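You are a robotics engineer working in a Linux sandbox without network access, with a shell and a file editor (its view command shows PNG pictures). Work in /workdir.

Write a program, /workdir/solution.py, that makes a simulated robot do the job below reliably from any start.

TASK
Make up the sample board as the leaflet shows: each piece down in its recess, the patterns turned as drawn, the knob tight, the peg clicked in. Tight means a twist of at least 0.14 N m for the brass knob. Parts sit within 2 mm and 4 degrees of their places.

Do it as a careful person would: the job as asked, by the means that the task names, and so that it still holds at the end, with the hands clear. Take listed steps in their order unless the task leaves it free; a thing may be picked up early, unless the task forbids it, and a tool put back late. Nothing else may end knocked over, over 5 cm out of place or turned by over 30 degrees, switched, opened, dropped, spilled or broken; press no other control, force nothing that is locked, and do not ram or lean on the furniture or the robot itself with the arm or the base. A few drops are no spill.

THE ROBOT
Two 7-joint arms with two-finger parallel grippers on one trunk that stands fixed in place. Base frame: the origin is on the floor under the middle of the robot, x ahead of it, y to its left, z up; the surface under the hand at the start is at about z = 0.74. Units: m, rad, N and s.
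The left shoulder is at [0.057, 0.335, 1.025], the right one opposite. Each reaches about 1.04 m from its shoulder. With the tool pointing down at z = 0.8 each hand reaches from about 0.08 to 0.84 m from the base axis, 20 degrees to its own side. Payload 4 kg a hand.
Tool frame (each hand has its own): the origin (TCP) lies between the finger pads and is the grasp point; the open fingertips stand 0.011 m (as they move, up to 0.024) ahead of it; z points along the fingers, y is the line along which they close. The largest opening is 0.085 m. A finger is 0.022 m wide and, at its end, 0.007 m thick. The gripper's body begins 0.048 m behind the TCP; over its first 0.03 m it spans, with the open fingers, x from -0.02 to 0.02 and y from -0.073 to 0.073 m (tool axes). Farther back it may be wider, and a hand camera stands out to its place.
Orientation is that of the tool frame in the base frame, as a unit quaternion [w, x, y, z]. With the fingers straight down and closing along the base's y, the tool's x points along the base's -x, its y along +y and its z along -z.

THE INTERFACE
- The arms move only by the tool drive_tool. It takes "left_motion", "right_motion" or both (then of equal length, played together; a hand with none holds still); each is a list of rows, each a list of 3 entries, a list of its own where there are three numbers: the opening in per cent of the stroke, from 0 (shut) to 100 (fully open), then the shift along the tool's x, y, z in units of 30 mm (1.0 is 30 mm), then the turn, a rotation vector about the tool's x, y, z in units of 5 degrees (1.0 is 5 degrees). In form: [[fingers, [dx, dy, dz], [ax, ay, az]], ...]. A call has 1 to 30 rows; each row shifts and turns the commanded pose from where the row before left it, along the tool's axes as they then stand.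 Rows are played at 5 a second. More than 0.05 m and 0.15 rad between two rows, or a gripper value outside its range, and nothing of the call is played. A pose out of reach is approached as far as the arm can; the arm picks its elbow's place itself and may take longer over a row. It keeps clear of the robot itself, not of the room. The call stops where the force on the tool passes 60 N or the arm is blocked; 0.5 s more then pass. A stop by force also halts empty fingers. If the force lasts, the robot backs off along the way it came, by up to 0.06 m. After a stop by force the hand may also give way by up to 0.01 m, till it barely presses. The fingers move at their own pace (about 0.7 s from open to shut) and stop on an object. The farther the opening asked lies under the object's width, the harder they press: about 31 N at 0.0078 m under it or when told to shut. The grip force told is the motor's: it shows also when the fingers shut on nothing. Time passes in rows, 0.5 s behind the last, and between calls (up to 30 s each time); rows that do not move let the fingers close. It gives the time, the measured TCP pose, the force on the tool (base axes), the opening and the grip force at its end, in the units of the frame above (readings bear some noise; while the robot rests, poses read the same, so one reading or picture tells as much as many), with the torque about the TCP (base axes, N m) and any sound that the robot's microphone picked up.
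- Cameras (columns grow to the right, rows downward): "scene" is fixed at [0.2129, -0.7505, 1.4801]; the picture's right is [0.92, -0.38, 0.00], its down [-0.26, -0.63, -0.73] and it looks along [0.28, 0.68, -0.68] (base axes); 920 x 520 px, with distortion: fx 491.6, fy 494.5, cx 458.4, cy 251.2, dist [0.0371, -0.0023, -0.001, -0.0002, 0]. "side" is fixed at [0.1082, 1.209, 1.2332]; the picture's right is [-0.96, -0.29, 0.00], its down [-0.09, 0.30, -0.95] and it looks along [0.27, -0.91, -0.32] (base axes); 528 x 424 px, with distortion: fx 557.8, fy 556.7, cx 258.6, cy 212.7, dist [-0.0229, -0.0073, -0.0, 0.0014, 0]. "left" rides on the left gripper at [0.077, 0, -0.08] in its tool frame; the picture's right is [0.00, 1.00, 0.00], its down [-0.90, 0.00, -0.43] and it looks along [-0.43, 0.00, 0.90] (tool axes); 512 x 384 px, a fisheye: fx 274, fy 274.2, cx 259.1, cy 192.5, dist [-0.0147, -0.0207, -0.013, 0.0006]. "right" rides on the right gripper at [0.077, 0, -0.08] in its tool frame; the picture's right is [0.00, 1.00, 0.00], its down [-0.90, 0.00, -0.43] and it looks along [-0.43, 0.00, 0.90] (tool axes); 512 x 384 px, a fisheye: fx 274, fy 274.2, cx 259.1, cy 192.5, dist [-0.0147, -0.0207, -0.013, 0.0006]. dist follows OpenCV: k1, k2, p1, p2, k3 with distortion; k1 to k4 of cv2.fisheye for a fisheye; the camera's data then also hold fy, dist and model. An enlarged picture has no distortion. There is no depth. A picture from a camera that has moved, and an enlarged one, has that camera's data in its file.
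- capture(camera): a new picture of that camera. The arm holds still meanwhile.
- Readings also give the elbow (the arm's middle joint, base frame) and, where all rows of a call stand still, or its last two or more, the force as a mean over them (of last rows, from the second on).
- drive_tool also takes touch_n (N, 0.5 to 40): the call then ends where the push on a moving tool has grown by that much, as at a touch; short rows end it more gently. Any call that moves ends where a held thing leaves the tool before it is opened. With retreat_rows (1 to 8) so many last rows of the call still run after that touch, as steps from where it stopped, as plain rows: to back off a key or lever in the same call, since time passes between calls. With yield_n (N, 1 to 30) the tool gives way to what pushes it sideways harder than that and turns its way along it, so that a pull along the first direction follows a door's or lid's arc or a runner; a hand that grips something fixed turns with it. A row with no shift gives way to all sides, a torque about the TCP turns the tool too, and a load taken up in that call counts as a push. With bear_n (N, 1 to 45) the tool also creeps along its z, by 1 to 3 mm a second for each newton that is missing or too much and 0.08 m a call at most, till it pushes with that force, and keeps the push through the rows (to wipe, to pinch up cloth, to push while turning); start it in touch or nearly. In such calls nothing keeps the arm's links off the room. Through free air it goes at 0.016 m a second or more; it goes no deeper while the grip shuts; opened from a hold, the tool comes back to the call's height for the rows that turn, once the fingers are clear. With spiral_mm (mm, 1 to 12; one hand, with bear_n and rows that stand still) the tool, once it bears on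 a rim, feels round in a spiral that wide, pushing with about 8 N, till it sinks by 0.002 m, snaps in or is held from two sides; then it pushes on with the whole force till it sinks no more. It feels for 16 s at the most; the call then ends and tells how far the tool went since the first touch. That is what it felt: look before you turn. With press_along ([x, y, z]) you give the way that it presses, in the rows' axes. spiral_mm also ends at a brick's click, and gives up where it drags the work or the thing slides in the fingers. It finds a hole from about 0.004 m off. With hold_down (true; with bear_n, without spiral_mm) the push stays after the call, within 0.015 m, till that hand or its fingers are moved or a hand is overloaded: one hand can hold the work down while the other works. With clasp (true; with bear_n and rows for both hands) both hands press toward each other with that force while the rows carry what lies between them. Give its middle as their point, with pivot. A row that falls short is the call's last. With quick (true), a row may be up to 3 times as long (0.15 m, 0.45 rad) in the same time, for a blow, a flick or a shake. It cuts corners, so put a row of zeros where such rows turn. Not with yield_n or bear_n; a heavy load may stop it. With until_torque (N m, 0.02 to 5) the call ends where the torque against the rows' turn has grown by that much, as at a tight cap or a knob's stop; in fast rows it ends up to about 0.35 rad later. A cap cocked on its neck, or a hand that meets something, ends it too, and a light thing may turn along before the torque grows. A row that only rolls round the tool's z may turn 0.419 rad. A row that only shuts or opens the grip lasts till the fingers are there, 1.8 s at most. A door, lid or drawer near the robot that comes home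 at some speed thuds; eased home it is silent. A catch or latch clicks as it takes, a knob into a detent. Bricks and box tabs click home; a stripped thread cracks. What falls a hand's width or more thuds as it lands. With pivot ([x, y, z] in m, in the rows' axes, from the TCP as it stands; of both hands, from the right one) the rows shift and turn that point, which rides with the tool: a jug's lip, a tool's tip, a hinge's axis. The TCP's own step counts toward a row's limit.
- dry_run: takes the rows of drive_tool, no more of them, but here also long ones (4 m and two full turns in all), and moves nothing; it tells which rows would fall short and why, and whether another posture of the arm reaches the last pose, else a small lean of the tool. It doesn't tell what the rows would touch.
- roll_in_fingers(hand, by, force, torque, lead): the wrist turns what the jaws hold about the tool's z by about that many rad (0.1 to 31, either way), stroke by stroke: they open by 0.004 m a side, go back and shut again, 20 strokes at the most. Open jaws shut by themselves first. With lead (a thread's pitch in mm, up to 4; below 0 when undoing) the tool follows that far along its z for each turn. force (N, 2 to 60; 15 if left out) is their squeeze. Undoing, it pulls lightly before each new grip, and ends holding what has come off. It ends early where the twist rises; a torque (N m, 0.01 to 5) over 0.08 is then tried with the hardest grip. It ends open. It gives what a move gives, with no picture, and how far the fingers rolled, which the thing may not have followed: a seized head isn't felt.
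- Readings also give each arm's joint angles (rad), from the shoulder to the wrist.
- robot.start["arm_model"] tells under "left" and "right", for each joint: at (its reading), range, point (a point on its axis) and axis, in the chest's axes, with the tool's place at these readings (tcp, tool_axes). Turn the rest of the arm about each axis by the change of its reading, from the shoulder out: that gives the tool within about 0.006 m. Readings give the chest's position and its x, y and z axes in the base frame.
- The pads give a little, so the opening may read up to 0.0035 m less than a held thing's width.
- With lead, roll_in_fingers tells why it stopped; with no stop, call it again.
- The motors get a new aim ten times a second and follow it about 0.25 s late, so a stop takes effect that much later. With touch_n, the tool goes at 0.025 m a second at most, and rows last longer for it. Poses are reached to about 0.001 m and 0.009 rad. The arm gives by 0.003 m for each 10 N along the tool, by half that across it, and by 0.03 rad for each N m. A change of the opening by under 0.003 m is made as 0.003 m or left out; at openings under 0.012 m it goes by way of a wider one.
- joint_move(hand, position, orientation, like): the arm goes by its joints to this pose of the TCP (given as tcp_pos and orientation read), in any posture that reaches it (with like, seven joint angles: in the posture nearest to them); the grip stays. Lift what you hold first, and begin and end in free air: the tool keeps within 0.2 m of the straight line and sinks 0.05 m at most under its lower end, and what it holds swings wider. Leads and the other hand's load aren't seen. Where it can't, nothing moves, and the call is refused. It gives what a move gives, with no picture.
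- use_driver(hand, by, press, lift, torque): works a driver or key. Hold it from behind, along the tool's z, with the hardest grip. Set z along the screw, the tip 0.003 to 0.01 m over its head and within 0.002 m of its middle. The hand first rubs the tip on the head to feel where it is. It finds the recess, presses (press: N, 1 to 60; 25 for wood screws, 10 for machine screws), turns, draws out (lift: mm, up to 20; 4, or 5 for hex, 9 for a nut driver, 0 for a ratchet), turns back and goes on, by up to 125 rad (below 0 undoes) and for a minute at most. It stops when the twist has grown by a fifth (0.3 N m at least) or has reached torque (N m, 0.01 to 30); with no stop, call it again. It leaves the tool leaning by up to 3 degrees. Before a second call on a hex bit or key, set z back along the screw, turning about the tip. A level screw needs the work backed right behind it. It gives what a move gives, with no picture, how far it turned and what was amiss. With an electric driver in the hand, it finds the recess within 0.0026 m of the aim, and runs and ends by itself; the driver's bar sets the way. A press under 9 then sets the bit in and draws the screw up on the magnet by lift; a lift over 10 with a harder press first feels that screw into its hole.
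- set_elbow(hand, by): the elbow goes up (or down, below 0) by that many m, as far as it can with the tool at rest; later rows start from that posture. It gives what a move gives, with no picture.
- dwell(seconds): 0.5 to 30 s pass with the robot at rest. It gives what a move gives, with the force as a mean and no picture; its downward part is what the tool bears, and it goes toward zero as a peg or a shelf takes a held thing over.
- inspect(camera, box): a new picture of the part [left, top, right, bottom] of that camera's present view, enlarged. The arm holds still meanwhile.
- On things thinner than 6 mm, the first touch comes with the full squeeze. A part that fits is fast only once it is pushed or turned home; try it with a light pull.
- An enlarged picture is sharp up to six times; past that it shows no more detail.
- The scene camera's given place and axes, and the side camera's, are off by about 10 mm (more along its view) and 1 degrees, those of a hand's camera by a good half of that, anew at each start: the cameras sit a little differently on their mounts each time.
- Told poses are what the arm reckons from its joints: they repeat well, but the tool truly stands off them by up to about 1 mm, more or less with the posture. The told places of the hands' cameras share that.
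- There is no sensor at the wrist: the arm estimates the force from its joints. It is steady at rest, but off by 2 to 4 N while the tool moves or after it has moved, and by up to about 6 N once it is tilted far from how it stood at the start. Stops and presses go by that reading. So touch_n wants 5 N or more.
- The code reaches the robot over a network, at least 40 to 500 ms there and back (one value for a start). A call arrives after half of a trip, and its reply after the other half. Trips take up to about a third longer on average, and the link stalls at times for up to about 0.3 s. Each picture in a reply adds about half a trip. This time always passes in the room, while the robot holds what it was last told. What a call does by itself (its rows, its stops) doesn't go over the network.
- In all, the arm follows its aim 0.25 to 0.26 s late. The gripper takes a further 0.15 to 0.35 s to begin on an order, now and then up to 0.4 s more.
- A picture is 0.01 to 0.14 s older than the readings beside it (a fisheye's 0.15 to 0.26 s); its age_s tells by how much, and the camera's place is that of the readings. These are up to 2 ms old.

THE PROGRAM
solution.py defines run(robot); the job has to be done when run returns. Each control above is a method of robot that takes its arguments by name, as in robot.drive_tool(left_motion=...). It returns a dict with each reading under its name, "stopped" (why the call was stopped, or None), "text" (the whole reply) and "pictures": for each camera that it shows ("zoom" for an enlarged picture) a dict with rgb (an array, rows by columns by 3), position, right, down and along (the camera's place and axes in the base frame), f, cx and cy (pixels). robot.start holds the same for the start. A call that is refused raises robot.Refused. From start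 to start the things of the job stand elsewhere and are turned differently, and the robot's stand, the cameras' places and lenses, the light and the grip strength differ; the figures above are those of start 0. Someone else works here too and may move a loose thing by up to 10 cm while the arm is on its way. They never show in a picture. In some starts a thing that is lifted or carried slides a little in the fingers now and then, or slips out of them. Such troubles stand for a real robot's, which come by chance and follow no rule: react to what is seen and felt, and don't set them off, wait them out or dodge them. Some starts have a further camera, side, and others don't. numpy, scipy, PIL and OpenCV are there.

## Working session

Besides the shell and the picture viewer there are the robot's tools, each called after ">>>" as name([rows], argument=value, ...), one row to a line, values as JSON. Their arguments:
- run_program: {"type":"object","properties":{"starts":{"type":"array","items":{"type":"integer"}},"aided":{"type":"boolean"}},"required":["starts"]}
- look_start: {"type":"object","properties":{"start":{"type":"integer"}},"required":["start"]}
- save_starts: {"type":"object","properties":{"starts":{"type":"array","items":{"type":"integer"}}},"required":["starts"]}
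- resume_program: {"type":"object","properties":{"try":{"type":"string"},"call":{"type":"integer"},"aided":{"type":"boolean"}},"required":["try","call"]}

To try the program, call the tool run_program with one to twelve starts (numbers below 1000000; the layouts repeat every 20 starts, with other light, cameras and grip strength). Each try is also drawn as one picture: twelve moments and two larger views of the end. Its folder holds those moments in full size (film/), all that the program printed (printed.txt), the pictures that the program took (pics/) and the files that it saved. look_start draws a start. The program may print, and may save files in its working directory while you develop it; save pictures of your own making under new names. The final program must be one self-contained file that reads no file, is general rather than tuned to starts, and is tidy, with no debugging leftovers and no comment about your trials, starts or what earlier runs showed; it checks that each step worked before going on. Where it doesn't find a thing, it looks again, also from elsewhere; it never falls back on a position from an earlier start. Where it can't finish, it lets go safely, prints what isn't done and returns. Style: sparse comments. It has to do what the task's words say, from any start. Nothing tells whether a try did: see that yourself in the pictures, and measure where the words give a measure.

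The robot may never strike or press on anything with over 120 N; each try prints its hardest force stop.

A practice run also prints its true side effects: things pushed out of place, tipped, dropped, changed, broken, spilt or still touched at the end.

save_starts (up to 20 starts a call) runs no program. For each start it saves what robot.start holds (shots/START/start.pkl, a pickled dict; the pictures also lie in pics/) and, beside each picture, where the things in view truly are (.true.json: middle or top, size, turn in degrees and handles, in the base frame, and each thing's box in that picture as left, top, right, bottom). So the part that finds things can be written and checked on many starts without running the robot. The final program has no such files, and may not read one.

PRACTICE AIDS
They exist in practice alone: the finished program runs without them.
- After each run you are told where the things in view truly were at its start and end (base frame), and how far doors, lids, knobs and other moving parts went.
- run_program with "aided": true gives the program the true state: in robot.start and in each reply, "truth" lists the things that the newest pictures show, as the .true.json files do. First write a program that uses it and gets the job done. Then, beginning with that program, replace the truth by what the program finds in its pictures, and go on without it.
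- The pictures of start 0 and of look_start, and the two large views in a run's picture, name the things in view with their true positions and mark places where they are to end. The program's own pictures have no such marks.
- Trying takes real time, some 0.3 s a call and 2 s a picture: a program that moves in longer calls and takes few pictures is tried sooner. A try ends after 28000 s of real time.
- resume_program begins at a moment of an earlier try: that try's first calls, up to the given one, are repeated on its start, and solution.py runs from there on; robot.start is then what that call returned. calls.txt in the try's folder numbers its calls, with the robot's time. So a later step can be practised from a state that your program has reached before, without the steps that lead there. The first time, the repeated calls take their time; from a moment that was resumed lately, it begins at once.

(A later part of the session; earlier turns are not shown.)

>>> run_program(starts=[1,2,3,4,5,6,7,8,9], aided=true)

```text
start 1: the program ran to its end; ended at 67 s after 54 calls; force stops 0; side effects: none; picture: runs/006_start1/film.png
truly, at the start (base frame, m): sample board middle [0.452, 0.033, 0.755], turned -88.0 degrees; white tile middle [0.335, 0.482, 0.755], turned -28.0 degrees; white tile middle [0.398, -0.214, 0.755], turned -88.0 degrees; white tile middle [0.359, 0.283, 0.755], turned 115.0 degrees; white tile middle [0.535, -0.397, 0.755], turned 92.0 degrees; white tile middle [0.443, 0.353, 0.755], turned -90.0 degrees; white tile middle [0.46, -0.194, 0.755], turned -92.0 degrees; white tile middle [0.559, 0.239, 0.755], turned 144.0 degrees; white tile middle [0.454, -0.364, 0.755], turned -92.0 degrees; brass trim middle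 [0.604, 0.44, 0.755], turned -66.0 degrees; patterned tile middle [0.414, 0.535, 0.746], turned -179.0 degrees; patterned tile middle [0.38, -0.377, 0.755], turned 97.0 degrees; patterned tile middle [0.443, 0.268, 0.755], turned -90.0 degrees; patterned tile middle [0.457, -0.279, 0.755], turned -92.0 degrees; cream paint sample middle [0.631, -0.398, 0.755], turned 2.0 degrees; yellow paint sample middle [0.334, 0.362, 0.755], turned -41.0 degrees
truly, at the end (base frame, m): sample board middle [0.452, 0.033, 0.755], turned -88.0 degrees; white tile middle [0.335, 0.482, 0.755], turned -28.0 degrees; white tile middle [0.398, -0.214, 0.755], turned -88.0 degrees; white tile middle [0.359, 0.283, 0.755], turned 115.0 degrees; white tile middle [0.535, -0.397, 0.755], turned 92.0 degrees; white tile middle [0.443, 0.353, 0.755], turned -90.0 degrees; white tile middle [0.46, -0.194, 0.755], turned -92.0 degrees; white tile middle [0.559, 0.239, 0.755], turned 144.0 degrees; white tile middle [0.454, -0.364, 0.755], turned -92.0 degrees; brass trim middle [0.604, 0.44, 0.755], turned -66.0 degrees; patterned tile middle [0.414, 0.535, 0.746], turned -179.0 degrees; patterned tile middle [0.38, -0.377, 0.755], turned 97.0 degrees; patterned tile middle [0.443, 0.268, 0.755], turned -90.0 degrees; patterned tile middle [0.457, -0.279, 0.755], turned -92.0 degrees; cream paint sample middle [0.631, -0.398, 0.755], turned 2.0 degrees; yellow paint sample middle [0.334, 0.362, 0.755], turned -41.0 degrees
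fix [ 3.74 -0.97 -3.45 -1.91 -2.38 -5.48] 0.9 0.33
board [452.08  32.53 759.1 ] -88.72
fix [ -2.47   0.15   8.72   2.67   0.22 -11.36] 0.94 0.42
board [452.52  33.1  758.4 ] -88.2

start 2: the program ran to its end; ended at 76 s after 54 calls; force stops 0; side effects: none; picture: runs/006_start2/film.png
truly, at the start (base frame, m): sample board middle [0.467, 0.036, 0.755], turned -92.0 degrees; white tile middle [0.353, 0.451, 0.755], turned 104.0 degrees; white tile middle [0.419, -0.221, 0.755], turned -24.0 degrees; white tile middle [0.33, 0.283, 0.754], turned 125.0 degrees; white tile middle [0.339, -0.383, 0.755], turned 77.0 degrees; white tile middle [0.448, 0.393, 0.755], turned -99.0 degrees; white tile middle [0.501, -0.272, 0.755], turned -119.0 degrees; white tile middle [0.466, 0.48, 0.755], turned -178.0 degrees; white tile middle [0.449, -0.402, 0.755], turned 78.0 degrees; brass trim middle [0.628, 0.424, 0.755], turned -14.0 degrees; patterned tile middle [0.328, 0.375, 0.753], turned -154.0 degrees; patterned tile middle [0.336, -0.253, 0.755], turned 17.0 degrees; patterned tile middle [0.455, 0.262, 0.755], turned 83.0 degrees; patterned tile middle [0.433, -0.29, 0.755], turned -84.0 degrees; cream paint sample middle [0.488, -0.165, 0.755], turned -169.0 degrees; yellow paint sample middle [0.529, 0.278, 0.755], turned -91.0 degrees
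truly, at the end (base frame, m): sample board middle [0.467, 0.036, 0.755], turned -92.0 degrees; white tile middle [0.353, 0.451, 0.755], turned 104.0 degrees; white tile middle [0.419, -0.221, 0.755], turned -24.0 degrees; white tile middle [0.33, 0.283, 0.754], turned 125.0 degrees; white tile middle [0.339, -0.383, 0.755], turned 77.0 degrees; white tile middle [0.448, 0.393, 0.755], turned -99.0 degrees; white tile middle [0.501, -0.272, 0.755], turned -119.0 degrees; white tile middle [0.466, 0.48, 0.755], turned -178.0 degrees; white tile middle [0.449, -0.402, 0.755], turned 78.0 degrees; brass trim middle [0.628, 0.424, 0.755], turned -14.0 degrees; patterned tile middle [0.328, 0.375, 0.753], turned -154.0 degrees; patterned tile middle [0.336, -0.253, 0.755], turned 17.0 degrees; patterned tile middle [0.455, 0.262, 0.755], turned 83.0 degrees; patterned tile middle [0.433, -0.29, 0.755], turned -84.0 degrees; cream paint sample middle [0.488, -0.165, 0.755], turned -169.0 degrees; yellow paint sample middle [0.529, 0.278, 0.755], turned -91.0 degrees
fix [  0.49  -1.42  -1.97   2.62  -8.98 -20.8 ] 0.58 0.25
board [467.39  36.68 759.6 ] -91.96
fix [ 3.21 -4.38 -3.13 -4.05 -2.29 -9.48] 0.52 0.24
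board [466.71  36.21 758.8 ] -92.14

start 3: the program ran to its end; ended at 79 s after 54 calls; force stops 0; side effects: none; picture: runs/006_start3/film.png
truly, at the start (base frame, m): sample board middle [0.58, -0.06, 0.755], turned -83.0 degrees; white tile middle [0.44, 0.359, 0.755], turned -37.0 degrees; white tile middle [0.485, -0.523, 0.752], turned 107.0 degrees; white tile middle [0.419, 0.198, 0.753], turned 99.0 degrees; white tile middle [0.42, -0.425, 0.753], turned -134.0 degrees; white tile middle [0.607, 0.234, 0.755], turned 73.0 degrees; white tile middle [0.609, -0.392, 0.755], turned 14.0 degrees; white tile middle [0.552, 0.372, 0.755], turned -38.0 degrees; white tile middle [0.568, -0.511, 0.754], turned -161.0 degrees; brass trim middle [0.693, 0.253, 0.755], turned -90.0 degrees; patterned tile middle [0.701, 0.398, 0.753], turned -64.0 degrees; patterned tile middle [0.515, -0.309, 0.755], turned 79.0 degrees; patterned tile middle [0.543, 0.168, 0.755], turned -90.0 degrees; patterned tile middle [0.543, -0.373, 0.755], turned -90.0 degrees; cream paint sample middle [0.616, -0.317, 0.755], turned -172.0 degrees; yellow paint sample middle [0.648, 0.147, 0.755], turned -90.0 degrees
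truly, at the end (base frame, m): sample board middle [0.58, -0.06, 0.755], turned -83.0 degrees; white tile middle [0.44, 0.359, 0.755], turned -37.0 degrees; white tile middle [0.485, -0.523, 0.752], turned 107.0 degrees; white tile middle [0.419, 0.198, 0.753], turned 99.0 degrees; white tile middle [0.42, -0.425, 0.753], turned -134.0 degrees; white tile middle [0.607, 0.234, 0.755], turned 73.0 degrees; white tile middle [0.609, -0.392, 0.755], turned 14.0 degrees; white tile middle [0.552, 0.372, 0.755], turned -38.0 degrees; white tile middle [0.568, -0.511, 0.754], turned -161.0 degrees; brass trim middle [0.693, 0.253, 0.755], turned -90.0 degrees; patterned tile middle [0.701, 0.398, 0.753], turned -64.0 degrees; patterned tile middle [0.515, -0.309, 0.755], turned 79.0 degrees; patterned tile middle [0.543, 0.168, 0.755], turned -90.0 degrees; patterned tile middle [0.543, -0.373, 0.755], turned -90.0 degrees; cream paint sample middle [0.616, -0.317, 0.755], turned -172.0 degrees; yellow paint sample middle [0.648, 0.147, 0.755], turned -90.0 degrees
fix [-0.68  5.89  3.28 -0.82 -6.07  4.12] 0.4 0.17
board [579.28 -60.14 758.9 ] -82.88
fix [-1.2  -1.66  5.43  4.53 -4.5   1.73] 0.47 0.18
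board [578.77 -60.17 759.6 ] -82.88

start 4: the program ran to its end; ended at 74 s after 54 calls; force stops 0; side effects: none; picture: runs/006_start4/film.png
truly, at the start (base frame, m): sample board middle [0.538, 0.04, 0.755], turned -90.0 degrees; white tile middle [0.418, 0.438, 0.755], turned -90.0 degrees; white tile middle [0.395, -0.281, 0.755], turned -5.0 degrees; white tile middle [0.573, 0.338, 0.755], turned -165.0 degrees; white tile middle [0.599, -0.385, 0.755], turned 15.0 degrees; white tile middle [0.504, 0.393, 0.755], turned -162.0 degrees; white tile middle [0.505, -0.151, 0.755], turned -22.0 degrees; white tile middle [0.395, 0.503, 0.752], turned -169.0 degrees; white tile middle [0.471, -0.358, 0.755], turned -77.0 degrees; brass trim middle [0.643, 0.353, 0.755], turned -90.0 degrees; patterned tile middle [0.382, 0.324, 0.755], turned -18.0 degrees; patterned tile middle [0.384, -0.2, 0.753], turned 154.0 degrees; patterned tile middle [0.587, 0.255, 0.755], turned 123.0 degrees; patterned tile middle [0.518, -0.277, 0.755], turned 20.0 degrees; cream paint sample middle [0.693, -0.378, 0.754], turned 36.0 degrees; yellow paint sample middle [0.65, 0.5, 0.752], turned -11.0 degrees
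truly, at the end (base frame, m): sample board middle [0.538, 0.04, 0.755], turned -90.0 degrees; white tile middle [0.418, 0.438, 0.755], turned -90.0 degrees; white tile middle [0.395, -0.281, 0.755], turned -5.0 degrees; white tile middle [0.573, 0.338, 0.755], turned -165.0 degrees; white tile middle [0.599, -0.385, 0.755], turned 15.0 degrees; white tile middle [0.504, 0.393, 0.755], turned -162.0 degrees; white tile middle [0.505, -0.151, 0.755], turned -22.0 degrees; white tile middle [0.395, 0.503, 0.752], turned -169.0 degrees; white tile middle [0.471, -0.358, 0.755], turned -77.0 degrees; brass trim middle [0.643, 0.353, 0.755], turned -90.0 degrees; patterned tile middle [0.382, 0.324, 0.755], turned -18.0 degrees; patterned tile middle [0.384, -0.2, 0.753], turned 154.0 degrees; patterned tile middle [0.587, 0.255, 0.755], turned 123.0 degrees; patterned tile middle [0.518, -0.277, 0.755], turned 20.0 degrees; cream paint sample middle [0.693, -0.378, 0.754], turned 36.0 degrees; yellow paint sample middle [0.65, 0.5, 0.752], turned -11.0 degrees
fix [ 0.05 -6.04 -1.72  1.45 -2.8  -0.75] 0.86 0.44
board [538.63  40.74 758.9 ] -90.09
fix [-2.21 -0.66 -6.82  3.48  2.07  2.56] 1.07 0.3
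board [537.31  39.76 758.8 ] -89.89

start 5: the program ran to its end; ended at 82 s after 54 calls; force stops 0; side effects: none; picture: runs/006_start5/film.png
truly, at the start (base frame, m): sample board middle [0.488, -0.06, 0.755], turned -90.0 degrees; white tile middle [0.332, 0.37, 0.752], turned 175.0 degrees; white tile middle [0.369, -0.385, 0.755], turned -89.0 degrees; white tile middle [0.384, 0.129, 0.755], turned 89.0 degrees; white tile middle [0.507, -0.513, 0.755], turned -6.0 degrees; white tile middle [0.527, 0.193, 0.755], turned 30.0 degrees; white tile middle [0.402, -0.281, 0.755], turned 40.0 degrees; white tile middle [0.466, 0.382, 0.755], turned -22.0 degrees; white tile middle [0.382, -0.519, 0.755], turned 55.0 degrees; brass trim middle [0.591, 0.301, 0.755], turned 98.0 degrees; patterned tile middle [0.353, 0.26, 0.755], turned 91.0 degrees; patterned tile middle [0.321, -0.26, 0.754], turned 20.0 degrees; patterned tile middle [0.457, 0.178, 0.755], turned -90.0 degrees; patterned tile middle [0.444, -0.383, 0.755], turned -89.0 degrees; cream paint sample middle [0.517, -0.297, 0.755], turned -89.0 degrees; yellow paint sample middle [0.614, 0.153, 0.755], turned -51.0 degrees
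truly, at the end (base frame, m): sample board middle [0.488, -0.06, 0.755], turned -90.0 degrees; white tile middle [0.332, 0.37, 0.752], turned 175.0 degrees; white tile middle [0.369, -0.385, 0.755], turned -89.0 degrees; white tile middle [0.384, 0.129, 0.755], turned 89.0 degrees; white tile middle [0.507, -0.513, 0.755], turned -6.0 degrees; white tile middle [0.527, 0.193, 0.755], turned 30.0 degrees; white tile middle [0.402, -0.281, 0.755], turned 40.0 degrees; white tile middle [0.466, 0.382, 0.755], turned -22.0 degrees; white tile middle [0.382, -0.519, 0.755], turned 55.0 degrees; brass trim middle [0.591, 0.301, 0.755], turned 98.0 degrees; patterned tile middle [0.353, 0.26, 0.755], turned 91.0 degrees; patterned tile middle [0.321, -0.26, 0.754], turned 20.0 degrees; patterned tile middle [0.457, 0.178, 0.755], turned -90.0 degrees; patterned tile middle [0.444, -0.383, 0.755], turned -89.0 degrees; cream paint sample middle [0.517, -0.297, 0.755], turned -89.0 degrees; yellow paint sample middle [0.614, 0.153, 0.755], turned -51.0 degrees
fix [-2.43  3.78 10.7   0.43  8.14 -5.33] 0.6 0.29
board [488.44 -60.6  759.1 ] -89.84
fix [ 2.38 -0.11  4.42 -0.89  2.56  1.17] 0.35 0.16
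board [487.76 -60.   759.1 ] -90.01

start 6: the program ran to its end; ended at 86 s after 54 calls; force stops 0; side effects: none; picture: runs/006_start6/film.png
truly, at the start (base frame, m): sample board middle [0.488, 0.023, 0.755], turned -90.0 degrees; white tile middle [0.312, 0.42, 0.752], turned -59.0 degrees; white tile middle [0.347, -0.303, 0.755], turned -88.0 degrees; white tile middle [0.329, 0.228, 0.755], turned -172.0 degrees; white tile middle [0.316, -0.418, 0.755], turned -131.0 degrees; white tile middle [0.443, 0.353, 0.755], turned -90.0 degrees; white tile middle [0.419, -0.216, 0.755], turned -88.0 degrees; white tile middle [0.443, 0.438, 0.755], turned -90.0 degrees; white tile middle [0.491, -0.398, 0.755], turned -36.0 degrees; brass trim middle [0.639, 0.385, 0.753], turned -110.0 degrees; patterned tile middle [0.368, 0.353, 0.755], turned -90.0 degrees; patterned tile middle [0.35, -0.234, 0.755], turned -121.0 degrees; patterned tile middle [0.443, 0.268, 0.755], turned -90.0 degrees; patterned tile middle [0.422, -0.301, 0.755], turned -88.0 degrees; cream paint sample middle [0.494, -0.214, 0.755], turned -88.0 degrees; yellow paint sample middle [0.515, 0.304, 0.755], turned -153.0 degrees
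truly, at the end (base frame, m): sample board middle [0.488, 0.023, 0.755], turned -90.0 degrees; white tile middle [0.312, 0.42, 0.752], turned -59.0 degrees; white tile middle [0.347, -0.303, 0.755], turned -88.0 degrees; white tile middle [0.329, 0.228, 0.755], turned -172.0 degrees; white tile middle [0.316, -0.418, 0.755], turned -131.0 degrees; white tile middle [0.443, 0.353, 0.755], turned -90.0 degrees; white tile middle [0.419, -0.216, 0.755], turned -88.0 degrees; white tile middle [0.443, 0.438, 0.755], turned -90.0 degrees; white tile middle [0.491, -0.398, 0.755], turned -36.0 degrees; brass trim middle [0.639, 0.385, 0.753], turned -110.0 degrees; patterned tile middle [0.368, 0.353, 0.755], turned -90.0 degrees; patterned tile middle [0.35, -0.234, 0.755], turned -121.0 degrees; patterned tile middle [0.443, 0.268, 0.755], turned -90.0 degrees; patterned tile middle [0.422, -0.301, 0.755], turned -88.0 degrees; cream paint sample middle [0.494, -0.214, 0.755], turned -88.0 degrees; yellow paint sample middle [0.515, 0.304, 0.755], turned -153.0 degrees
fix [-6.44 -3.34 -1.58 -1.13  9.1  15.11] 0.46 0.18
board [488.25  22.77 759.4 ] -90.3
fix [ -3.8    6.54   1.66  -6.33 -11.96  -8.72] 0.49 0.16
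board [487.39  23.46 759.1 ] -90.14

start 7: the program ran to its end; ended at 75 s after 54 calls; force stops 0; side effects: none; picture: runs/006_start7/film.png
truly, at the start (base frame, m): sample board middle [0.538, -0.06, 0.755], turned -90.0 degrees; white tile middle [0.406, 0.344, 0.755], turned 99.0 degrees; white tile middle [0.384, -0.39, 0.755], turned -5.0 degrees; white tile middle [0.413, 0.126, 0.755], turned -78.0 degrees; white tile middle [0.429, -0.481, 0.755], turned -66.0 degrees; white tile middle [0.493, 0.253, 0.755], turned -90.0 degrees; white tile middle [0.51, -0.303, 0.755], turned 1.0 degrees; white tile middle [0.491, 0.364, 0.755], turned 73.0 degrees; white tile middle [0.55, -0.523, 0.751], turned 85.0 degrees; brass trim middle [0.643, 0.253, 0.755], turned -90.0 degrees; patterned tile middle [0.392, 0.231, 0.755], turned -107.0 degrees; patterned tile middle [0.418, -0.32, 0.755], turned -14.0 degrees; patterned tile middle [0.511, 0.123, 0.755], turned -83.0 degrees; patterned tile middle [0.521, -0.394, 0.755], turned -109.0 degrees; cream paint sample middle [0.68, -0.403, 0.754], turned -99.0 degrees; yellow paint sample middle [0.576, 0.199, 0.755], turned 0.0 degrees
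truly, at the end (base frame, m): sample board middle [0.538, -0.06, 0.755], turned -90.0 degrees; white tile middle [0.406, 0.344, 0.755], turned 99.0 degrees; white tile middle [0.384, -0.39, 0.755], turned -5.0 degrees; white tile middle [0.413, 0.126, 0.755], turned -78.0 degrees; white tile middle [0.429, -0.481, 0.755], turned -66.0 degrees; white tile middle [0.493, 0.253, 0.755], turned -90.0 degrees; white tile middle [0.51, -0.303, 0.755], turned 1.0 degrees; white tile middle [0.491, 0.364, 0.755], turned 73.0 degrees; white tile middle [0.55, -0.523, 0.751], turned 85.0 degrees; brass trim middle [0.643, 0.253, 0.755], turned -90.0 degrees; patterned tile middle [0.392, 0.231, 0.755], turned -107.0 degrees; patterned tile middle [0.418, -0.32, 0.755], turned -14.0 degrees; patterned tile middle [0.511, 0.123, 0.755], turned -83.0 degrees; patterned tile middle [0.521, -0.394, 0.755], turned -109.0 degrees; cream paint sample middle [0.68, -0.403, 0.754], turned -99.0 degrees; yellow paint sample middle [0.576, 0.199, 0.755], turned 0.0 degrees
fix [ 4.    1.59 -1.62  8.3   0.07 12.45] 0.53 0.26
board [537.31 -60.36 758.7 ] -90.13
fix [ 4.02  7.57 -7.55 -2.57 -6.81  6.41] 0.51 0.25
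board [538.06 -60.08 758.9 ] -90.07

start 8: the program ran to its end; ended at 66 s after 54 calls; force stops 0; side effects: none; picture: runs/006_start8/film.png
truly, at the start (base frame, m): sample board middle [0.435, -0.015, 0.755], turned -88.0 degrees; white tile middle [0.318, 0.388, 0.755], turned -90.0 degrees; white tile middle [0.271, -0.359, 0.755], turned -77.0 degrees; white tile middle [0.291, 0.453, 0.752], turned -21.0 degrees; white tile middle [0.289, -0.457, 0.755], turned -114.0 degrees; white tile middle [0.393, 0.303, 0.755], turned -90.0 degrees; white tile middle [0.364, -0.262, 0.755], turned 3.0 degrees; white tile middle [0.292, 0.182, 0.755], turned 50.0 degrees; white tile middle [0.387, -0.431, 0.755], turned -87.0 degrees; brass trim middle [0.543, 0.303, 0.755], turned -90.0 degrees; patterned tile middle [0.318, 0.303, 0.755], turned -90.0 degrees; patterned tile middle [0.298, -0.28, 0.755], turned -13.0 degrees; patterned tile middle [0.393, 0.218, 0.755], turned -90.0 degrees; patterned tile middle [0.383, -0.346, 0.755], turned -87.0 degrees; cream paint sample middle [0.546, -0.231, 0.755], turned 37.0 degrees; yellow paint sample middle [0.458, 0.184, 0.755], turned 94.0 degrees
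truly, at the end (base frame, m): sample board middle [0.435, -0.015, 0.755], turned -88.0 degrees; white tile middle [0.318, 0.388, 0.755], turned -90.0 degrees; white tile middle [0.271, -0.359, 0.755], turned -77.0 degrees; white tile middle [0.291, 0.453, 0.752], turned -21.0 degrees; white tile middle [0.289, -0.457, 0.755], turned -114.0 degrees; white tile middle [0.393, 0.303, 0.755], turned -90.0 degrees; white tile middle [0.364, -0.262, 0.755], turned 3.0 degrees; white tile middle [0.292, 0.182, 0.755], turned 50.0 degrees; white tile middle [0.387, -0.431, 0.755], turned -87.0 degrees; brass trim middle [0.543, 0.303, 0.755], turned -90.0 degrees; patterned tile middle [0.318, 0.303, 0.755], turned -90.0 degrees; patterned tile middle [0.298, -0.28, 0.755], turned -13.0 degrees; patterned tile middle [0.393, 0.218, 0.755], turned -90.0 degrees; patterned tile middle [0.383, -0.346, 0.755], turned -87.0 degrees; cream paint sample middle [0.546, -0.231, 0.755], turned 37.0 degrees; yellow paint sample middle [0.458, 0.184, 0.755], turned 94.0 degrees
fix [0.77 1.69 4.8  0.71 0.45 3.85] 1.29 0.59
board [435.   -14.06 758.8 ] -87.36
fix [-0.06  4.31 -0.73  7.29 12.15 -2.77] 1.11 0.58
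board [435.12 -14.55 759.  ] -87.66

start 9: the program ran to its end; ended at 88 s after 54 calls; force stops 0; side effects: none; picture: runs/006_start9/film.png
truly, at the start (base frame, m): sample board middle [0.538, -0.06, 0.755], turned -90.0 degrees; white tile middle [0.412, 0.383, 0.755], turned -162.0 degrees; white tile middle [0.682, -0.39, 0.754], turned -23.0 degrees; white tile middle [0.385, 0.142, 0.755], turned 138.0 degrees; white tile middle [0.366, -0.47, 0.752], turned -124.0 degrees; white tile middle [0.504, 0.241, 0.755], turned 86.0 degrees; white tile middle [0.496, -0.311, 0.755], turned -14.0 degrees; white tile middle [0.502, 0.339, 0.755], turned -77.0 degrees; white tile middle [0.601, -0.472, 0.755], turned -36.0 degrees; brass trim middle [0.645, 0.389, 0.754], turned 78.0 degrees; patterned tile middle [0.603, 0.163, 0.755], turned 148.0 degrees; patterned tile middle [0.589, -0.241, 0.755], turned -92.0 degrees; patterned tile middle [0.476, 0.17, 0.755], turned -93.0 degrees; patterned tile middle [0.451, -0.474, 0.755], turned 180.0 degrees; cream paint sample middle [0.603, -0.329, 0.755], turned -57.0 degrees; yellow paint sample middle [0.67, 0.238, 0.754], turned 30.0 degrees
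truly, at the end (base frame, m): sample board middle [0.538, -0.06, 0.755], turned -90.0 degrees; white tile middle [0.412, 0.383, 0.755], turned -162.0 degrees; white tile middle [0.682, -0.39, 0.754], turned -23.0 degrees; white tile middle [0.385, 0.142, 0.755], turned 138.0 degrees; white tile middle [0.366, -0.47, 0.752], turned -124.0 degrees; white tile middle [0.504, 0.241, 0.755], turned 86.0 degrees; white tile middle [0.496, -0.311, 0.755], turned -14.0 degrees; white tile middle [0.502, 0.339, 0.755], turned -77.0 degrees; white tile middle [0.601, -0.472, 0.755], turned -36.0 degrees; brass trim middle [0.645, 0.389, 0.754], turned 78.0 degrees; patterned tile middle [0.603, 0.163, 0.755], turned 148.0 degrees; patterned tile middle [0.589, -0.241, 0.755], turned -92.0 degrees; patterned tile middle [0.476, 0.17, 0.755], turned -93.0 degrees; patterned tile middle [0.451, -0.474, 0.755], turned 180.0 degrees; cream paint sample middle [0.603, -0.329, 0.755], turned -57.0 degrees; yellow paint sample middle [0.67, 0.238, 0.754], turned 30.0 degrees
fix [-4.13 -0.99 -3.13  4.82 -7.25  2.46] 0.45 0.21
board [539.21 -59.9  759.2 ] -90.09
fix [-2.39  3.65 -2.49 -0.31 -9.58  0.99] 0.91 0.22
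board [538.73 -59.37 759.4 ] -90.19
```

>>> run_program(starts=[10,11,12,13,14,15,17,18,19], aided=true)

```text
start 10: the program ran to its end; ended at 72 s after 54 calls; force stops 0; side effects: none; picture: runs/007_start10/film.png
truly, at the start (base frame, m): sample board middle [0.422, -0.104, 0.755], turned -87.0 degrees; white tile middle [0.47, 0.246, 0.755], turned -171.0 degrees; white tile middle [0.456, -0.344, 0.755], turned -92.0 degrees; white tile middle [0.317, 0.09, 0.755], turned 94.0 degrees; white tile middle [0.497, -0.54, 0.755], turned 92.0 degrees; white tile middle [0.374, 0.198, 0.755], turned 6.0 degrees; white tile middle [0.296, -0.508, 0.755], turned 10.0 degrees; white tile middle [0.386, 0.309, 0.755], turned 177.0 degrees; white tile middle [0.388, -0.568, 0.753], turned 167.0 degrees; brass trim middle [0.537, 0.198, 0.755], turned -91.0 degrees; patterned tile middle [0.285, 0.167, 0.755], turned -156.0 degrees; patterned tile middle [0.266, -0.317, 0.752], turned -135.0 degrees; patterned tile middle [0.386, 0.115, 0.755], turned -91.0 degrees; patterned tile middle [0.449, -0.433, 0.755], turned -134.0 degrees; cream paint sample middle [0.516, -0.301, 0.755], turned 88.0 degrees; yellow paint sample middle [0.474, 0.154, 0.755], turned -144.0 degrees
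truly, at the end (base frame, m): sample board middle [0.422, -0.104, 0.755], turned -87.0 degrees; white tile middle [0.47, 0.246, 0.755], turned -171.0 degrees; white tile middle [0.456, -0.344, 0.755], turned -92.0 degrees; white tile middle [0.317, 0.09, 0.755], turned 94.0 degrees; white tile middle [0.497, -0.54, 0.755], turned 92.0 degrees; white tile middle [0.374, 0.198, 0.755], turned 6.0 degrees; white tile middle [0.296, -0.508, 0.755], turned 10.0 degrees; white tile middle [0.386, 0.309, 0.755], turned 177.0 degrees; white tile middle [0.388, -0.568, 0.753], turned 167.0 degrees; brass trim middle [0.537, 0.198, 0.755], turned -91.0 degrees; patterned tile middle [0.285, 0.167, 0.755], turned -156.0 degrees; patterned tile middle [0.266, -0.317, 0.752], turned -135.0 degrees; patterned tile middle [0.386, 0.115, 0.755], turned -91.0 degrees; patterned tile middle [0.449, -0.433, 0.755], turned -134.0 degrees; cream paint sample middle [0.516, -0.301, 0.755], turned 88.0 degrees; yellow paint sample middle [0.474, 0.154, 0.755], turned -144.0 degrees
fix [ 4.83  0.45 -1.69  1.05 -0.91 -6.82] 1.07 0.55
board [ 423.69 -104.07  759.  ] -86.78
fix [-2.96  3.56  7.6  -0.63  6.33 -2.2 ] 0.58 0.27
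board [ 422.03 -103.6   758.9 ] -87.04

start 11: the program ran to its end; ended at 68 s after 54 calls; force stops 0; side effects: none; picture: runs/007_start11/film.png
truly, at the start (base frame, m): sample board middle [0.566, -0.062, 0.755], turned -89.0 degrees; white tile middle [0.425, 0.397, 0.752], turned 178.0 degrees; white tile middle [0.441, -0.409, 0.755], turned -112.0 degrees; white tile middle [0.472, 0.128, 0.755], turned -42.0 degrees; white tile middle [0.47, -0.267, 0.755], turned -48.0 degrees; white tile middle [0.469, 0.232, 0.755], turned 68.0 degrees; white tile middle [0.542, -0.291, 0.755], turned -90.0 degrees; white tile middle [0.552, 0.324, 0.755], turned -47.0 degrees; white tile middle [0.427, -0.522, 0.753], turned -63.0 degrees; brass trim middle [0.693, 0.253, 0.755], turned -90.0 degrees; patterned tile middle [0.651, 0.272, 0.755], turned 93.0 degrees; patterned tile middle [0.682, -0.256, 0.755], turned -158.0 degrees; patterned tile middle [0.563, 0.236, 0.755], turned -29.0 degrees; patterned tile middle [0.619, -0.522, 0.752], turned -69.0 degrees; cream paint sample middle [0.617, -0.29, 0.755], turned -90.0 degrees; yellow paint sample middle [0.618, 0.149, 0.755], turned -104.0 degrees
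truly, at the end (base frame, m): sample board middle [0.566, -0.062, 0.755], turned -89.0 degrees; white tile middle [0.425, 0.397, 0.752], turned 178.0 degrees; white tile middle [0.441, -0.409, 0.755], turned -112.0 degrees; white tile middle [0.472, 0.128, 0.755], turned -42.0 degrees; white tile middle [0.47, -0.267, 0.755], turned -48.0 degrees; white tile middle [0.469, 0.232, 0.755], turned 68.0 degrees; white tile middle [0.542, -0.291, 0.755], turned -90.0 degrees; white tile middle [0.552, 0.324, 0.755], turned -47.0 degrees; white tile middle [0.427, -0.522, 0.753], turned -63.0 degrees; brass trim middle [0.693, 0.253, 0.755], turned -90.0 degrees; patterned tile middle [0.651, 0.272, 0.755], turned 93.0 degrees; patterned tile middle [0.682, -0.256, 0.755], turned -158.0 degrees; patterned tile middle [0.563, 0.236, 0.755], turned -29.0 degrees; patterned tile middle [0.619, -0.522, 0.752], turned -69.0 degrees; cream paint sample middle [0.617, -0.29, 0.755], turned -90.0 degrees; yellow paint sample middle [0.618, 0.149, 0.755], turned -104.0 degrees
fix [-3.1   1.95  8.15  3.96 -3.82  2.29] 1.42 0.72
board [565.5  -61.48 758.2 ] -89.29
fix [ 2.27 -1.28 -7.68  5.47  2.03 -1.17] 0.89 0.43
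board [566.08 -62.72 758.9 ] -89.53

start 12: the program ran to its end; ended at 75 s after 54 calls; force stops 0; side effects: none; picture: runs/007_start12/film.png
truly, at the start (base frame, m): sample board middle [0.466, -0.076, 0.755], turned -90.0 degrees; white tile middle [0.606, 0.18, 0.755], turned 101.0 degrees; white tile middle [0.593, -0.379, 0.755], turned 88.0 degrees; white tile middle [0.352, 0.147, 0.755], turned -120.0 degrees; white tile middle [0.361, -0.469, 0.755], turned 20.0 degrees; white tile middle [0.45, 0.226, 0.755], turned -86.0 degrees; white tile middle [0.443, -0.288, 0.755], turned -90.0 degrees; white tile middle [0.46, 0.355, 0.755], turned 106.0 degrees; white tile middle [0.473, -0.444, 0.755], turned -153.0 degrees; brass trim middle [0.606, 0.319, 0.755], turned 119.0 degrees; patterned tile middle [0.332, 0.22, 0.754], turned 5.0 degrees; patterned tile middle [0.316, -0.28, 0.752], turned -20.0 degrees; patterned tile middle [0.343, 0.306, 0.755], turned -88.0 degrees; patterned tile middle [0.443, -0.373, 0.755], turned -90.0 degrees; cream paint sample middle [0.35, -0.375, 0.755], turned -9.0 degrees; yellow paint sample middle [0.454, 0.158, 0.755], turned 174.0 degrees
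truly, at the end (base frame, m): sample board middle [0.466, -0.076, 0.755], turned -90.0 degrees; white tile middle [0.606, 0.18, 0.755], turned 101.0 degrees; white tile middle [0.593, -0.379, 0.755], turned 88.0 degrees; white tile middle [0.352, 0.147, 0.755], turned -120.0 degrees; white tile middle [0.361, -0.469, 0.755], turned 20.0 degrees; white tile middle [0.45, 0.226, 0.755], turned -86.0 degrees; white tile middle [0.443, -0.288, 0.755], turned -90.0 degrees; white tile middle [0.46, 0.355, 0.755], turned 106.0 degrees; white tile middle [0.473, -0.444, 0.755], turned -153.0 degrees; brass trim middle [0.606, 0.319, 0.755], turned 119.0 degrees; patterned tile middle [0.332, 0.22, 0.754], turned 5.0 degrees; patterned tile middle [0.316, -0.28, 0.752], turned -20.0 degrees; patterned tile middle [0.343, 0.306, 0.755], turned -88.0 degrees; patterned tile middle [0.443, -0.373, 0.755], turned -90.0 degrees; cream paint sample middle [0.35, -0.375, 0.755], turned -9.0 degrees; yellow paint sample middle [0.454, 0.158, 0.755], turned 174.0 degrees
fix [ -0.68   4.49  14.55   5.72   5.85 -17.51] 0.35 0.17
board [465.71 -75.51 759.  ] -90.2
fix [-0.63  2.32 -3.97  3.02 -4.76  3.81] 0.4 0.21
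board [465.65 -75.36 759.1 ] -90.03

start 13: the program ran to its end; ended at 81 s after 54 calls; force stops 0; side effects: none; picture: runs/007_start13/film.png
truly, at the start (base frame, m): sample board middle [0.488, 0.04, 0.755], turned -90.0 degrees; white tile middle [0.447, 0.426, 0.755], turned 153.0 degrees; white tile middle [0.388, -0.296, 0.755], turned 104.0 degrees; white tile middle [0.312, 0.25, 0.752], turned -140.0 degrees; white tile middle [0.365, -0.412, 0.755], turned 160.0 degrees; white tile middle [0.538, 0.3, 0.755], turned 31.0 degrees; white tile middle [0.419, -0.197, 0.755], turned -87.0 degrees; white tile middle [0.422, 0.259, 0.755], turned -170.0 degrees; white tile middle [0.427, -0.367, 0.755], turned -87.0 degrees; brass trim middle [0.533, 0.361, 0.755], turned -173.0 degrees; patterned tile middle [0.356, 0.328, 0.755], turned 70.0 degrees; patterned tile middle [0.344, -0.2, 0.755], turned -87.0 degrees; patterned tile middle [0.527, 0.225, 0.755], turned -80.0 degrees; patterned tile middle [0.58, -0.232, 0.755], turned 96.0 degrees; cream paint sample middle [0.583, -0.148, 0.755], turned -18.0 degrees; yellow paint sample middle [0.386, 0.503, 0.751], turned -8.0 degrees
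truly, at the end (base frame, m): sample board middle [0.488, 0.04, 0.755], turned -90.0 degrees; white tile middle [0.447, 0.426, 0.755], turned 153.0 degrees; white tile middle [0.388, -0.296, 0.755], turned 104.0 degrees; white tile middle [0.312, 0.25, 0.752], turned -140.0 degrees; white tile middle [0.365, -0.412, 0.755], turned 160.0 degrees; white tile middle [0.538, 0.3, 0.755], turned 31.0 degrees; white tile middle [0.419, -0.197, 0.755], turned -87.0 degrees; white tile middle [0.422, 0.259, 0.755], turned -170.0 degrees; white tile middle [0.427, -0.367, 0.755], turned -87.0 degrees; brass trim middle [0.533, 0.361, 0.755], turned -173.0 degrees; patterned tile middle [0.356, 0.328, 0.755], turned 70.0 degrees; patterned tile middle [0.344, -0.2, 0.755], turned -87.0 degrees; patterned tile middle [0.527, 0.225, 0.755], turned -80.0 degrees; patterned tile middle [0.58, -0.232, 0.755], turned 96.0 degrees; cream paint sample middle [0.583, -0.148, 0.755], turned -18.0 degrees; yellow paint sample middle [0.386, 0.503, 0.751], turned -8.0 degrees
fix [ -5.62   7.11  -2.59  -1.8  -13.18  -6.55] 0.65 0.31
board [487.24  39.94 758.9 ] -89.94
fix [ 0.67  1.59 10.22  1.62 -0.24  2.88] 0.84 0.27
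board [488.56  39.86 759.2 ] -90.1

start 14: the program ran to its end; ended at 87 s after 54 calls; force stops 0; side effects: none; picture: runs/007_start14/film.png
truly, at the start (base frame, m): sample board middle [0.538, 0.04, 0.755], turned -90.0 degrees; white tile middle [0.562, 0.504, 0.754], turned -177.0 degrees; white tile middle [0.39, -0.274, 0.755], turned 24.0 degrees; white tile middle [0.384, 0.272, 0.753], turned 104.0 degrees; white tile middle [0.415, -0.351, 0.755], turned 104.0 degrees; white tile middle [0.496, 0.356, 0.755], turned -82.0 degrees; white tile middle [0.487, -0.207, 0.755], turned -89.0 degrees; white tile middle [0.396, 0.411, 0.755], turned -19.0 degrees; white tile middle [0.488, -0.409, 0.755], turned 83.0 degrees; brass trim middle [0.64, 0.401, 0.755], turned 101.0 degrees; patterned tile middle [0.421, 0.346, 0.755], turned -82.0 degrees; patterned tile middle [0.412, -0.209, 0.755], turned -89.0 degrees; patterned tile middle [0.507, 0.272, 0.755], turned -82.0 degrees; patterned tile middle [0.567, -0.276, 0.755], turned -96.0 degrees; cream paint sample middle [0.624, -0.169, 0.755], turned -160.0 degrees; yellow paint sample middle [0.626, 0.234, 0.754], turned -172.0 degrees
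truly, at the end (base frame, m): sample board middle [0.538, 0.04, 0.755], turned -90.0 degrees; white tile middle [0.562, 0.504, 0.754], turned -177.0 degrees; white tile middle [0.39, -0.274, 0.755], turned 24.0 degrees; white tile middle [0.384, 0.272, 0.753], turned 104.0 degrees; white tile middle [0.415, -0.351, 0.755], turned 104.0 degrees; white tile middle [0.496, 0.356, 0.755], turned -82.0 degrees; white tile middle [0.487, -0.207, 0.755], turned -89.0 degrees; white tile middle [0.396, 0.411, 0.755], turned -19.0 degrees; white tile middle [0.488, -0.409, 0.755], turned 83.0 degrees; brass trim middle [0.64, 0.401, 0.755], turned 101.0 degrees; patterned tile middle [0.421, 0.346, 0.755], turned -82.0 degrees; patterned tile middle [0.412, -0.209, 0.755], turned -89.0 degrees; patterned tile middle [0.507, 0.272, 0.755], turned -82.0 degrees; patterned tile middle [0.567, -0.276, 0.755], turned -96.0 degrees; cream paint sample middle [0.624, -0.169, 0.755], turned -160.0 degrees; yellow paint sample middle [0.626, 0.234, 0.754], turned -172.0 degrees
cal 0.6688207046188136
fix [  1.19   3.2   -9.1   -1.24  -2.62 -15.21] 2.99 1.31
board [539.1   40.48 759.2 ] -90.19
fix [ -0.94   2.96   5.55  -9.37  -2.64 -10.58] 0.28 0.12
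board [538.03  39.38 758.7 ] -90.08

start 15: the program ran to its end; ended at 82 s after 54 calls; force stops 0; side effects: none; picture: runs/007_start15/film.png
truly, at the start (base frame, m): sample board middle [0.488, -0.06, 0.755], turned -90.0 degrees; white tile middle [0.324, 0.369, 0.755], turned 84.0 degrees; white tile middle [0.448, -0.515, 0.752], turned -70.0 degrees; white tile middle [0.323, 0.129, 0.755], turned 72.0 degrees; white tile middle [0.447, -0.332, 0.755], turned 147.0 degrees; white tile middle [0.434, 0.239, 0.755], turned -61.0 degrees; white tile middle [0.422, -0.257, 0.755], turned -96.0 degrees; white tile middle [0.408, 0.376, 0.755], turned 78.0 degrees; white tile middle [0.624, -0.489, 0.755], turned 180.0 degrees; brass trim middle [0.583, 0.203, 0.755], turned 72.0 degrees; patterned tile middle [0.345, 0.257, 0.755], turned -90.0 degrees; patterned tile middle [0.315, -0.248, 0.753], turned -57.0 degrees; patterned tile middle [0.43, 0.153, 0.755], turned -132.0 degrees; patterned tile middle [0.441, -0.432, 0.755], turned -160.0 degrees; cream paint sample middle [0.513, -0.282, 0.755], turned -89.0 degrees; yellow paint sample middle [0.501, 0.173, 0.755], turned -90.0 degrees
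truly, at the end (base frame, m): sample board middle [0.488, -0.06, 0.755], turned -90.0 degrees; white tile middle [0.324, 0.369, 0.755], turned 84.0 degrees; white tile middle [0.448, -0.515, 0.752], turned -70.0 degrees; white tile middle [0.323, 0.129, 0.755], turned 72.0 degrees; white tile middle [0.447, -0.332, 0.755], turned 147.0 degrees; white tile middle [0.434, 0.239, 0.755], turned -61.0 degrees; white tile middle [0.422, -0.257, 0.755], turned -96.0 degrees; white tile middle [0.408, 0.376, 0.755], turned 78.0 degrees; white tile middle [0.624, -0.489, 0.755], turned 180.0 degrees; brass trim middle [0.583, 0.203, 0.755], turned 72.0 degrees; patterned tile middle [0.345, 0.257, 0.755], turned -90.0 degrees; patterned tile middle [0.315, -0.248, 0.753], turned -57.0 degrees; patterned tile middle [0.43, 0.153, 0.755], turned -132.0 degrees; patterned tile middle [0.441, -0.432, 0.755], turned -160.0 degrees; cream paint sample middle [0.513, -0.282, 0.755], turned -89.0 degrees; yellow paint sample middle [0.501, 0.173, 0.755], turned -90.0 degrees
fix [-1.57  1.74  5.71  1.42 -1.22 -5.56] 0.61 0.17
board [487.84 -59.15 759.2 ] -89.87
fix [ 0.1  -4.64  2.86 10.12  1.11 10.42] 0.53 0.17
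board [487.56 -59.45 758.9 ] -89.92

start 17: the program ran to its end; ended at 73 s after 54 calls; force stops 0; side effects: none; picture: runs/007_start17/film.png
truly, at the start (base frame, m): sample board middle [0.438, -0.06, 0.755], turned -90.0 degrees; white tile middle [0.33, 0.396, 0.755], turned -65.0 degrees; white tile middle [0.564, -0.361, 0.755], turned -122.0 degrees; white tile middle [0.298, 0.16, 0.755], turned -124.0 degrees; white tile middle [0.281, -0.437, 0.755], turned 172.0 degrees; white tile middle [0.399, 0.253, 0.755], turned 25.0 degrees; white tile middle [0.399, -0.256, 0.755], turned -158.0 degrees; white tile middle [0.426, 0.38, 0.755], turned 103.0 degrees; white tile middle [0.411, -0.349, 0.755], turned 91.0 degrees; brass trim middle [0.558, 0.292, 0.755], turned 58.0 degrees; patterned tile middle [0.268, 0.291, 0.752], turned -173.0 degrees; patterned tile middle [0.318, -0.25, 0.755], turned -55.0 degrees; patterned tile middle [0.383, 0.186, 0.755], turned -98.0 degrees; patterned tile middle [0.576, -0.524, 0.751], turned 1.0 degrees; cream paint sample middle [0.54, -0.249, 0.755], turned -103.0 degrees; yellow paint sample middle [0.487, 0.141, 0.755], turned -61.0 degrees
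truly, at the end (base frame, m): sample board middle [0.438, -0.06, 0.755], turned -90.0 degrees; white tile middle [0.33, 0.396, 0.755], turned -65.0 degrees; white tile middle [0.564, -0.361, 0.755], turned -122.0 degrees; white tile middle [0.298, 0.16, 0.755], turned -124.0 degrees; white tile middle [0.281, -0.437, 0.755], turned 172.0 degrees; white tile middle [0.399, 0.253, 0.755], turned 25.0 degrees; white tile middle [0.399, -0.256, 0.755], turned -158.0 degrees; white tile middle [0.426, 0.38, 0.755], turned 103.0 degrees; white tile middle [0.411, -0.349, 0.755], turned 91.0 degrees; brass trim middle [0.558, 0.292, 0.755], turned 58.0 degrees; patterned tile middle [0.268, 0.291, 0.752], turned -173.0 degrees; patterned tile middle [0.318, -0.25, 0.755], turned -55.0 degrees; patterned tile middle [0.383, 0.186, 0.755], turned -98.0 degrees; patterned tile middle [0.576, -0.524, 0.751], turned 1.0 degrees; cream paint sample middle [0.54, -0.249, 0.755], turned -103.0 degrees; yellow paint sample middle [0.487, 0.141, 0.755], turned -61.0 degrees
fix [0.87 4.54 7.49 1.82 1.65 7.49] 0.81 0.31
board [437.26 -60.74 759.1 ] -90.04
fix [  0.34  -3.62 -13.41  10.44 -14.88   4.03] 0.8 0.29
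board [438.19 -60.84 759.3 ] -90.04

start 18: the program ran to its end; ended at 93 s after 54 calls; force stops 0; side effects: none; picture: runs/007_start18/film.png
truly, at the start (base frame, m): sample board middle [0.488, -0.01, 0.755], turned -90.0 degrees; white tile middle [0.36, 0.404, 0.755], turned 90.0 degrees; white tile middle [0.59, -0.465, 0.752], turned 100.0 degrees; white tile middle [0.327, 0.185, 0.755], turned 107.0 degrees; white tile middle [0.363, -0.468, 0.755], turned -114.0 degrees; white tile middle [0.444, 0.303, 0.755], turned -95.0 degrees; white tile middle [0.397, -0.22, 0.755], turned 119.0 degrees; white tile middle [0.515, 0.217, 0.755], turned 72.0 degrees; white tile middle [0.331, -0.348, 0.755], turned 164.0 degrees; brass trim middle [0.623, 0.257, 0.755], turned -85.0 degrees; patterned tile middle [0.527, 0.4, 0.755], turned -52.0 degrees; patterned tile middle [0.398, -0.313, 0.755], turned -164.0 degrees; patterned tile middle [0.441, 0.187, 0.755], turned -175.0 degrees; patterned tile middle [0.423, -0.386, 0.755], turned -67.0 degrees; cream paint sample middle [0.508, -0.211, 0.755], turned 13.0 degrees; yellow paint sample middle [0.38, 0.305, 0.755], turned -109.0 degrees
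truly, at the end (base frame, m): sample board middle [0.488, -0.01, 0.755], turned -90.0 degrees; white tile middle [0.36, 0.404, 0.755], turned 90.0 degrees; white tile middle [0.59, -0.465, 0.752], turned 100.0 degrees; white tile middle [0.327, 0.185, 0.755], turned 107.0 degrees; white tile middle [0.363, -0.468, 0.755], turned -114.0 degrees; white tile middle [0.444, 0.303, 0.755], turned -95.0 degrees; white tile middle [0.397, -0.22, 0.755], turned 119.0 degrees; white tile middle [0.515, 0.217, 0.755], turned 72.0 degrees; white tile middle [0.331, -0.348, 0.755], turned 164.0 degrees; brass trim middle [0.623, 0.257, 0.755], turned -85.0 degrees; patterned tile middle [0.527, 0.4, 0.755], turned -52.0 degrees; patterned tile middle [0.398, -0.313, 0.755], turned -164.0 degrees; patterned tile middle [0.441, 0.187, 0.755], turned -175.0 degrees; patterned tile middle [0.423, -0.386, 0.755], turned -67.0 degrees; cream paint sample middle [0.508, -0.211, 0.755], turned 13.0 degrees; yellow paint sample middle [0.38, 0.305, 0.755], turned -109.0 degrees
fix [ 1.02 -0.14 13.99 -4.26  9.5  -1.92] 0.43 0.19
board [487.76 -10.43 758.6 ] -89.93
fix [-3.17  3.02 -1.95  0.72 -2.73 -2.01] 0.63 0.22
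board [488.05 -10.33 759.2 ] -90.14

start 19: the program ran to its end; ended at 94 s after 54 calls; force stops 0; side effects: none; picture: runs/007_start19/film.png
truly, at the start (base frame, m): sample board middle [0.588, -0.01, 0.755], turned -90.0 degrees; white tile middle [0.414, 0.392, 0.752], turned -37.0 degrees; white tile middle [0.447, -0.313, 0.755], turned -115.0 degrees; white tile middle [0.447, 0.243, 0.755], turned -91.0 degrees; white tile middle [0.722, -0.463, 0.752], turned -134.0 degrees; white tile middle [0.706, 0.165, 0.754], turned 89.0 degrees; white tile middle [0.526, -0.212, 0.755], turned 88.0 degrees; white tile middle [0.491, 0.38, 0.755], turned 61.0 degrees; white tile middle [0.547, -0.428, 0.755], turned -69.0 degrees; brass trim middle [0.739, 0.358, 0.754], turned 121.0 degrees; patterned tile middle [0.468, 0.303, 0.755], turned -90.0 degrees; patterned tile middle [0.708, -0.349, 0.755], turned -16.0 degrees; patterned tile middle [0.527, 0.236, 0.755], turned 92.0 degrees; patterned tile middle [0.45, -0.229, 0.755], turned 3.0 degrees; cream paint sample middle [0.418, -0.43, 0.753], turned -13.0 degrees; yellow paint sample middle [0.619, 0.204, 0.755], turned 37.0 degrees
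truly, at the end (base frame, m): sample board middle [0.588, -0.01, 0.755], turned -90.0 degrees; white tile middle [0.414, 0.392, 0.752], turned -37.0 degrees; white tile middle [0.447, -0.313, 0.755], turned -115.0 degrees; white tile middle [0.447, 0.243, 0.755], turned -91.0 degrees; white tile middle [0.722, -0.463, 0.752], turned -134.0 degrees; white tile middle [0.706, 0.165, 0.754], turned 89.0 degrees; white tile middle [0.526, -0.212, 0.755], turned 88.0 degrees; white tile middle [0.491, 0.38, 0.755], turned 61.0 degrees; white tile middle [0.547, -0.428, 0.755], turned -69.0 degrees; brass trim middle [0.739, 0.358, 0.754], turned 121.0 degrees; patterned tile middle [0.468, 0.303, 0.755], turned -90.0 degrees; patterned tile middle [0.708, -0.349, 0.755], turned -16.0 degrees; patterned tile middle [0.527, 0.236, 0.755], turned 92.0 degrees; patterned tile middle [0.45, -0.229, 0.755], turned 3.0 degrees; cream paint sample middle [0.418, -0.43, 0.753], turned -13.0 degrees; yellow paint sample middle [0.619, 0.204, 0.755], turned 37.0 degrees
fix [ -3.23   1.58 -14.3   -3.19  -1.45  -3.23] 0.31 0.13
board [588.16  -9.96 759.  ] -90.0
fix [ -2.75   0.78  -4.35 -10.76   6.16   1.69] 0.33 0.15
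board [587.6   -9.66 759.2 ] -89.75
```

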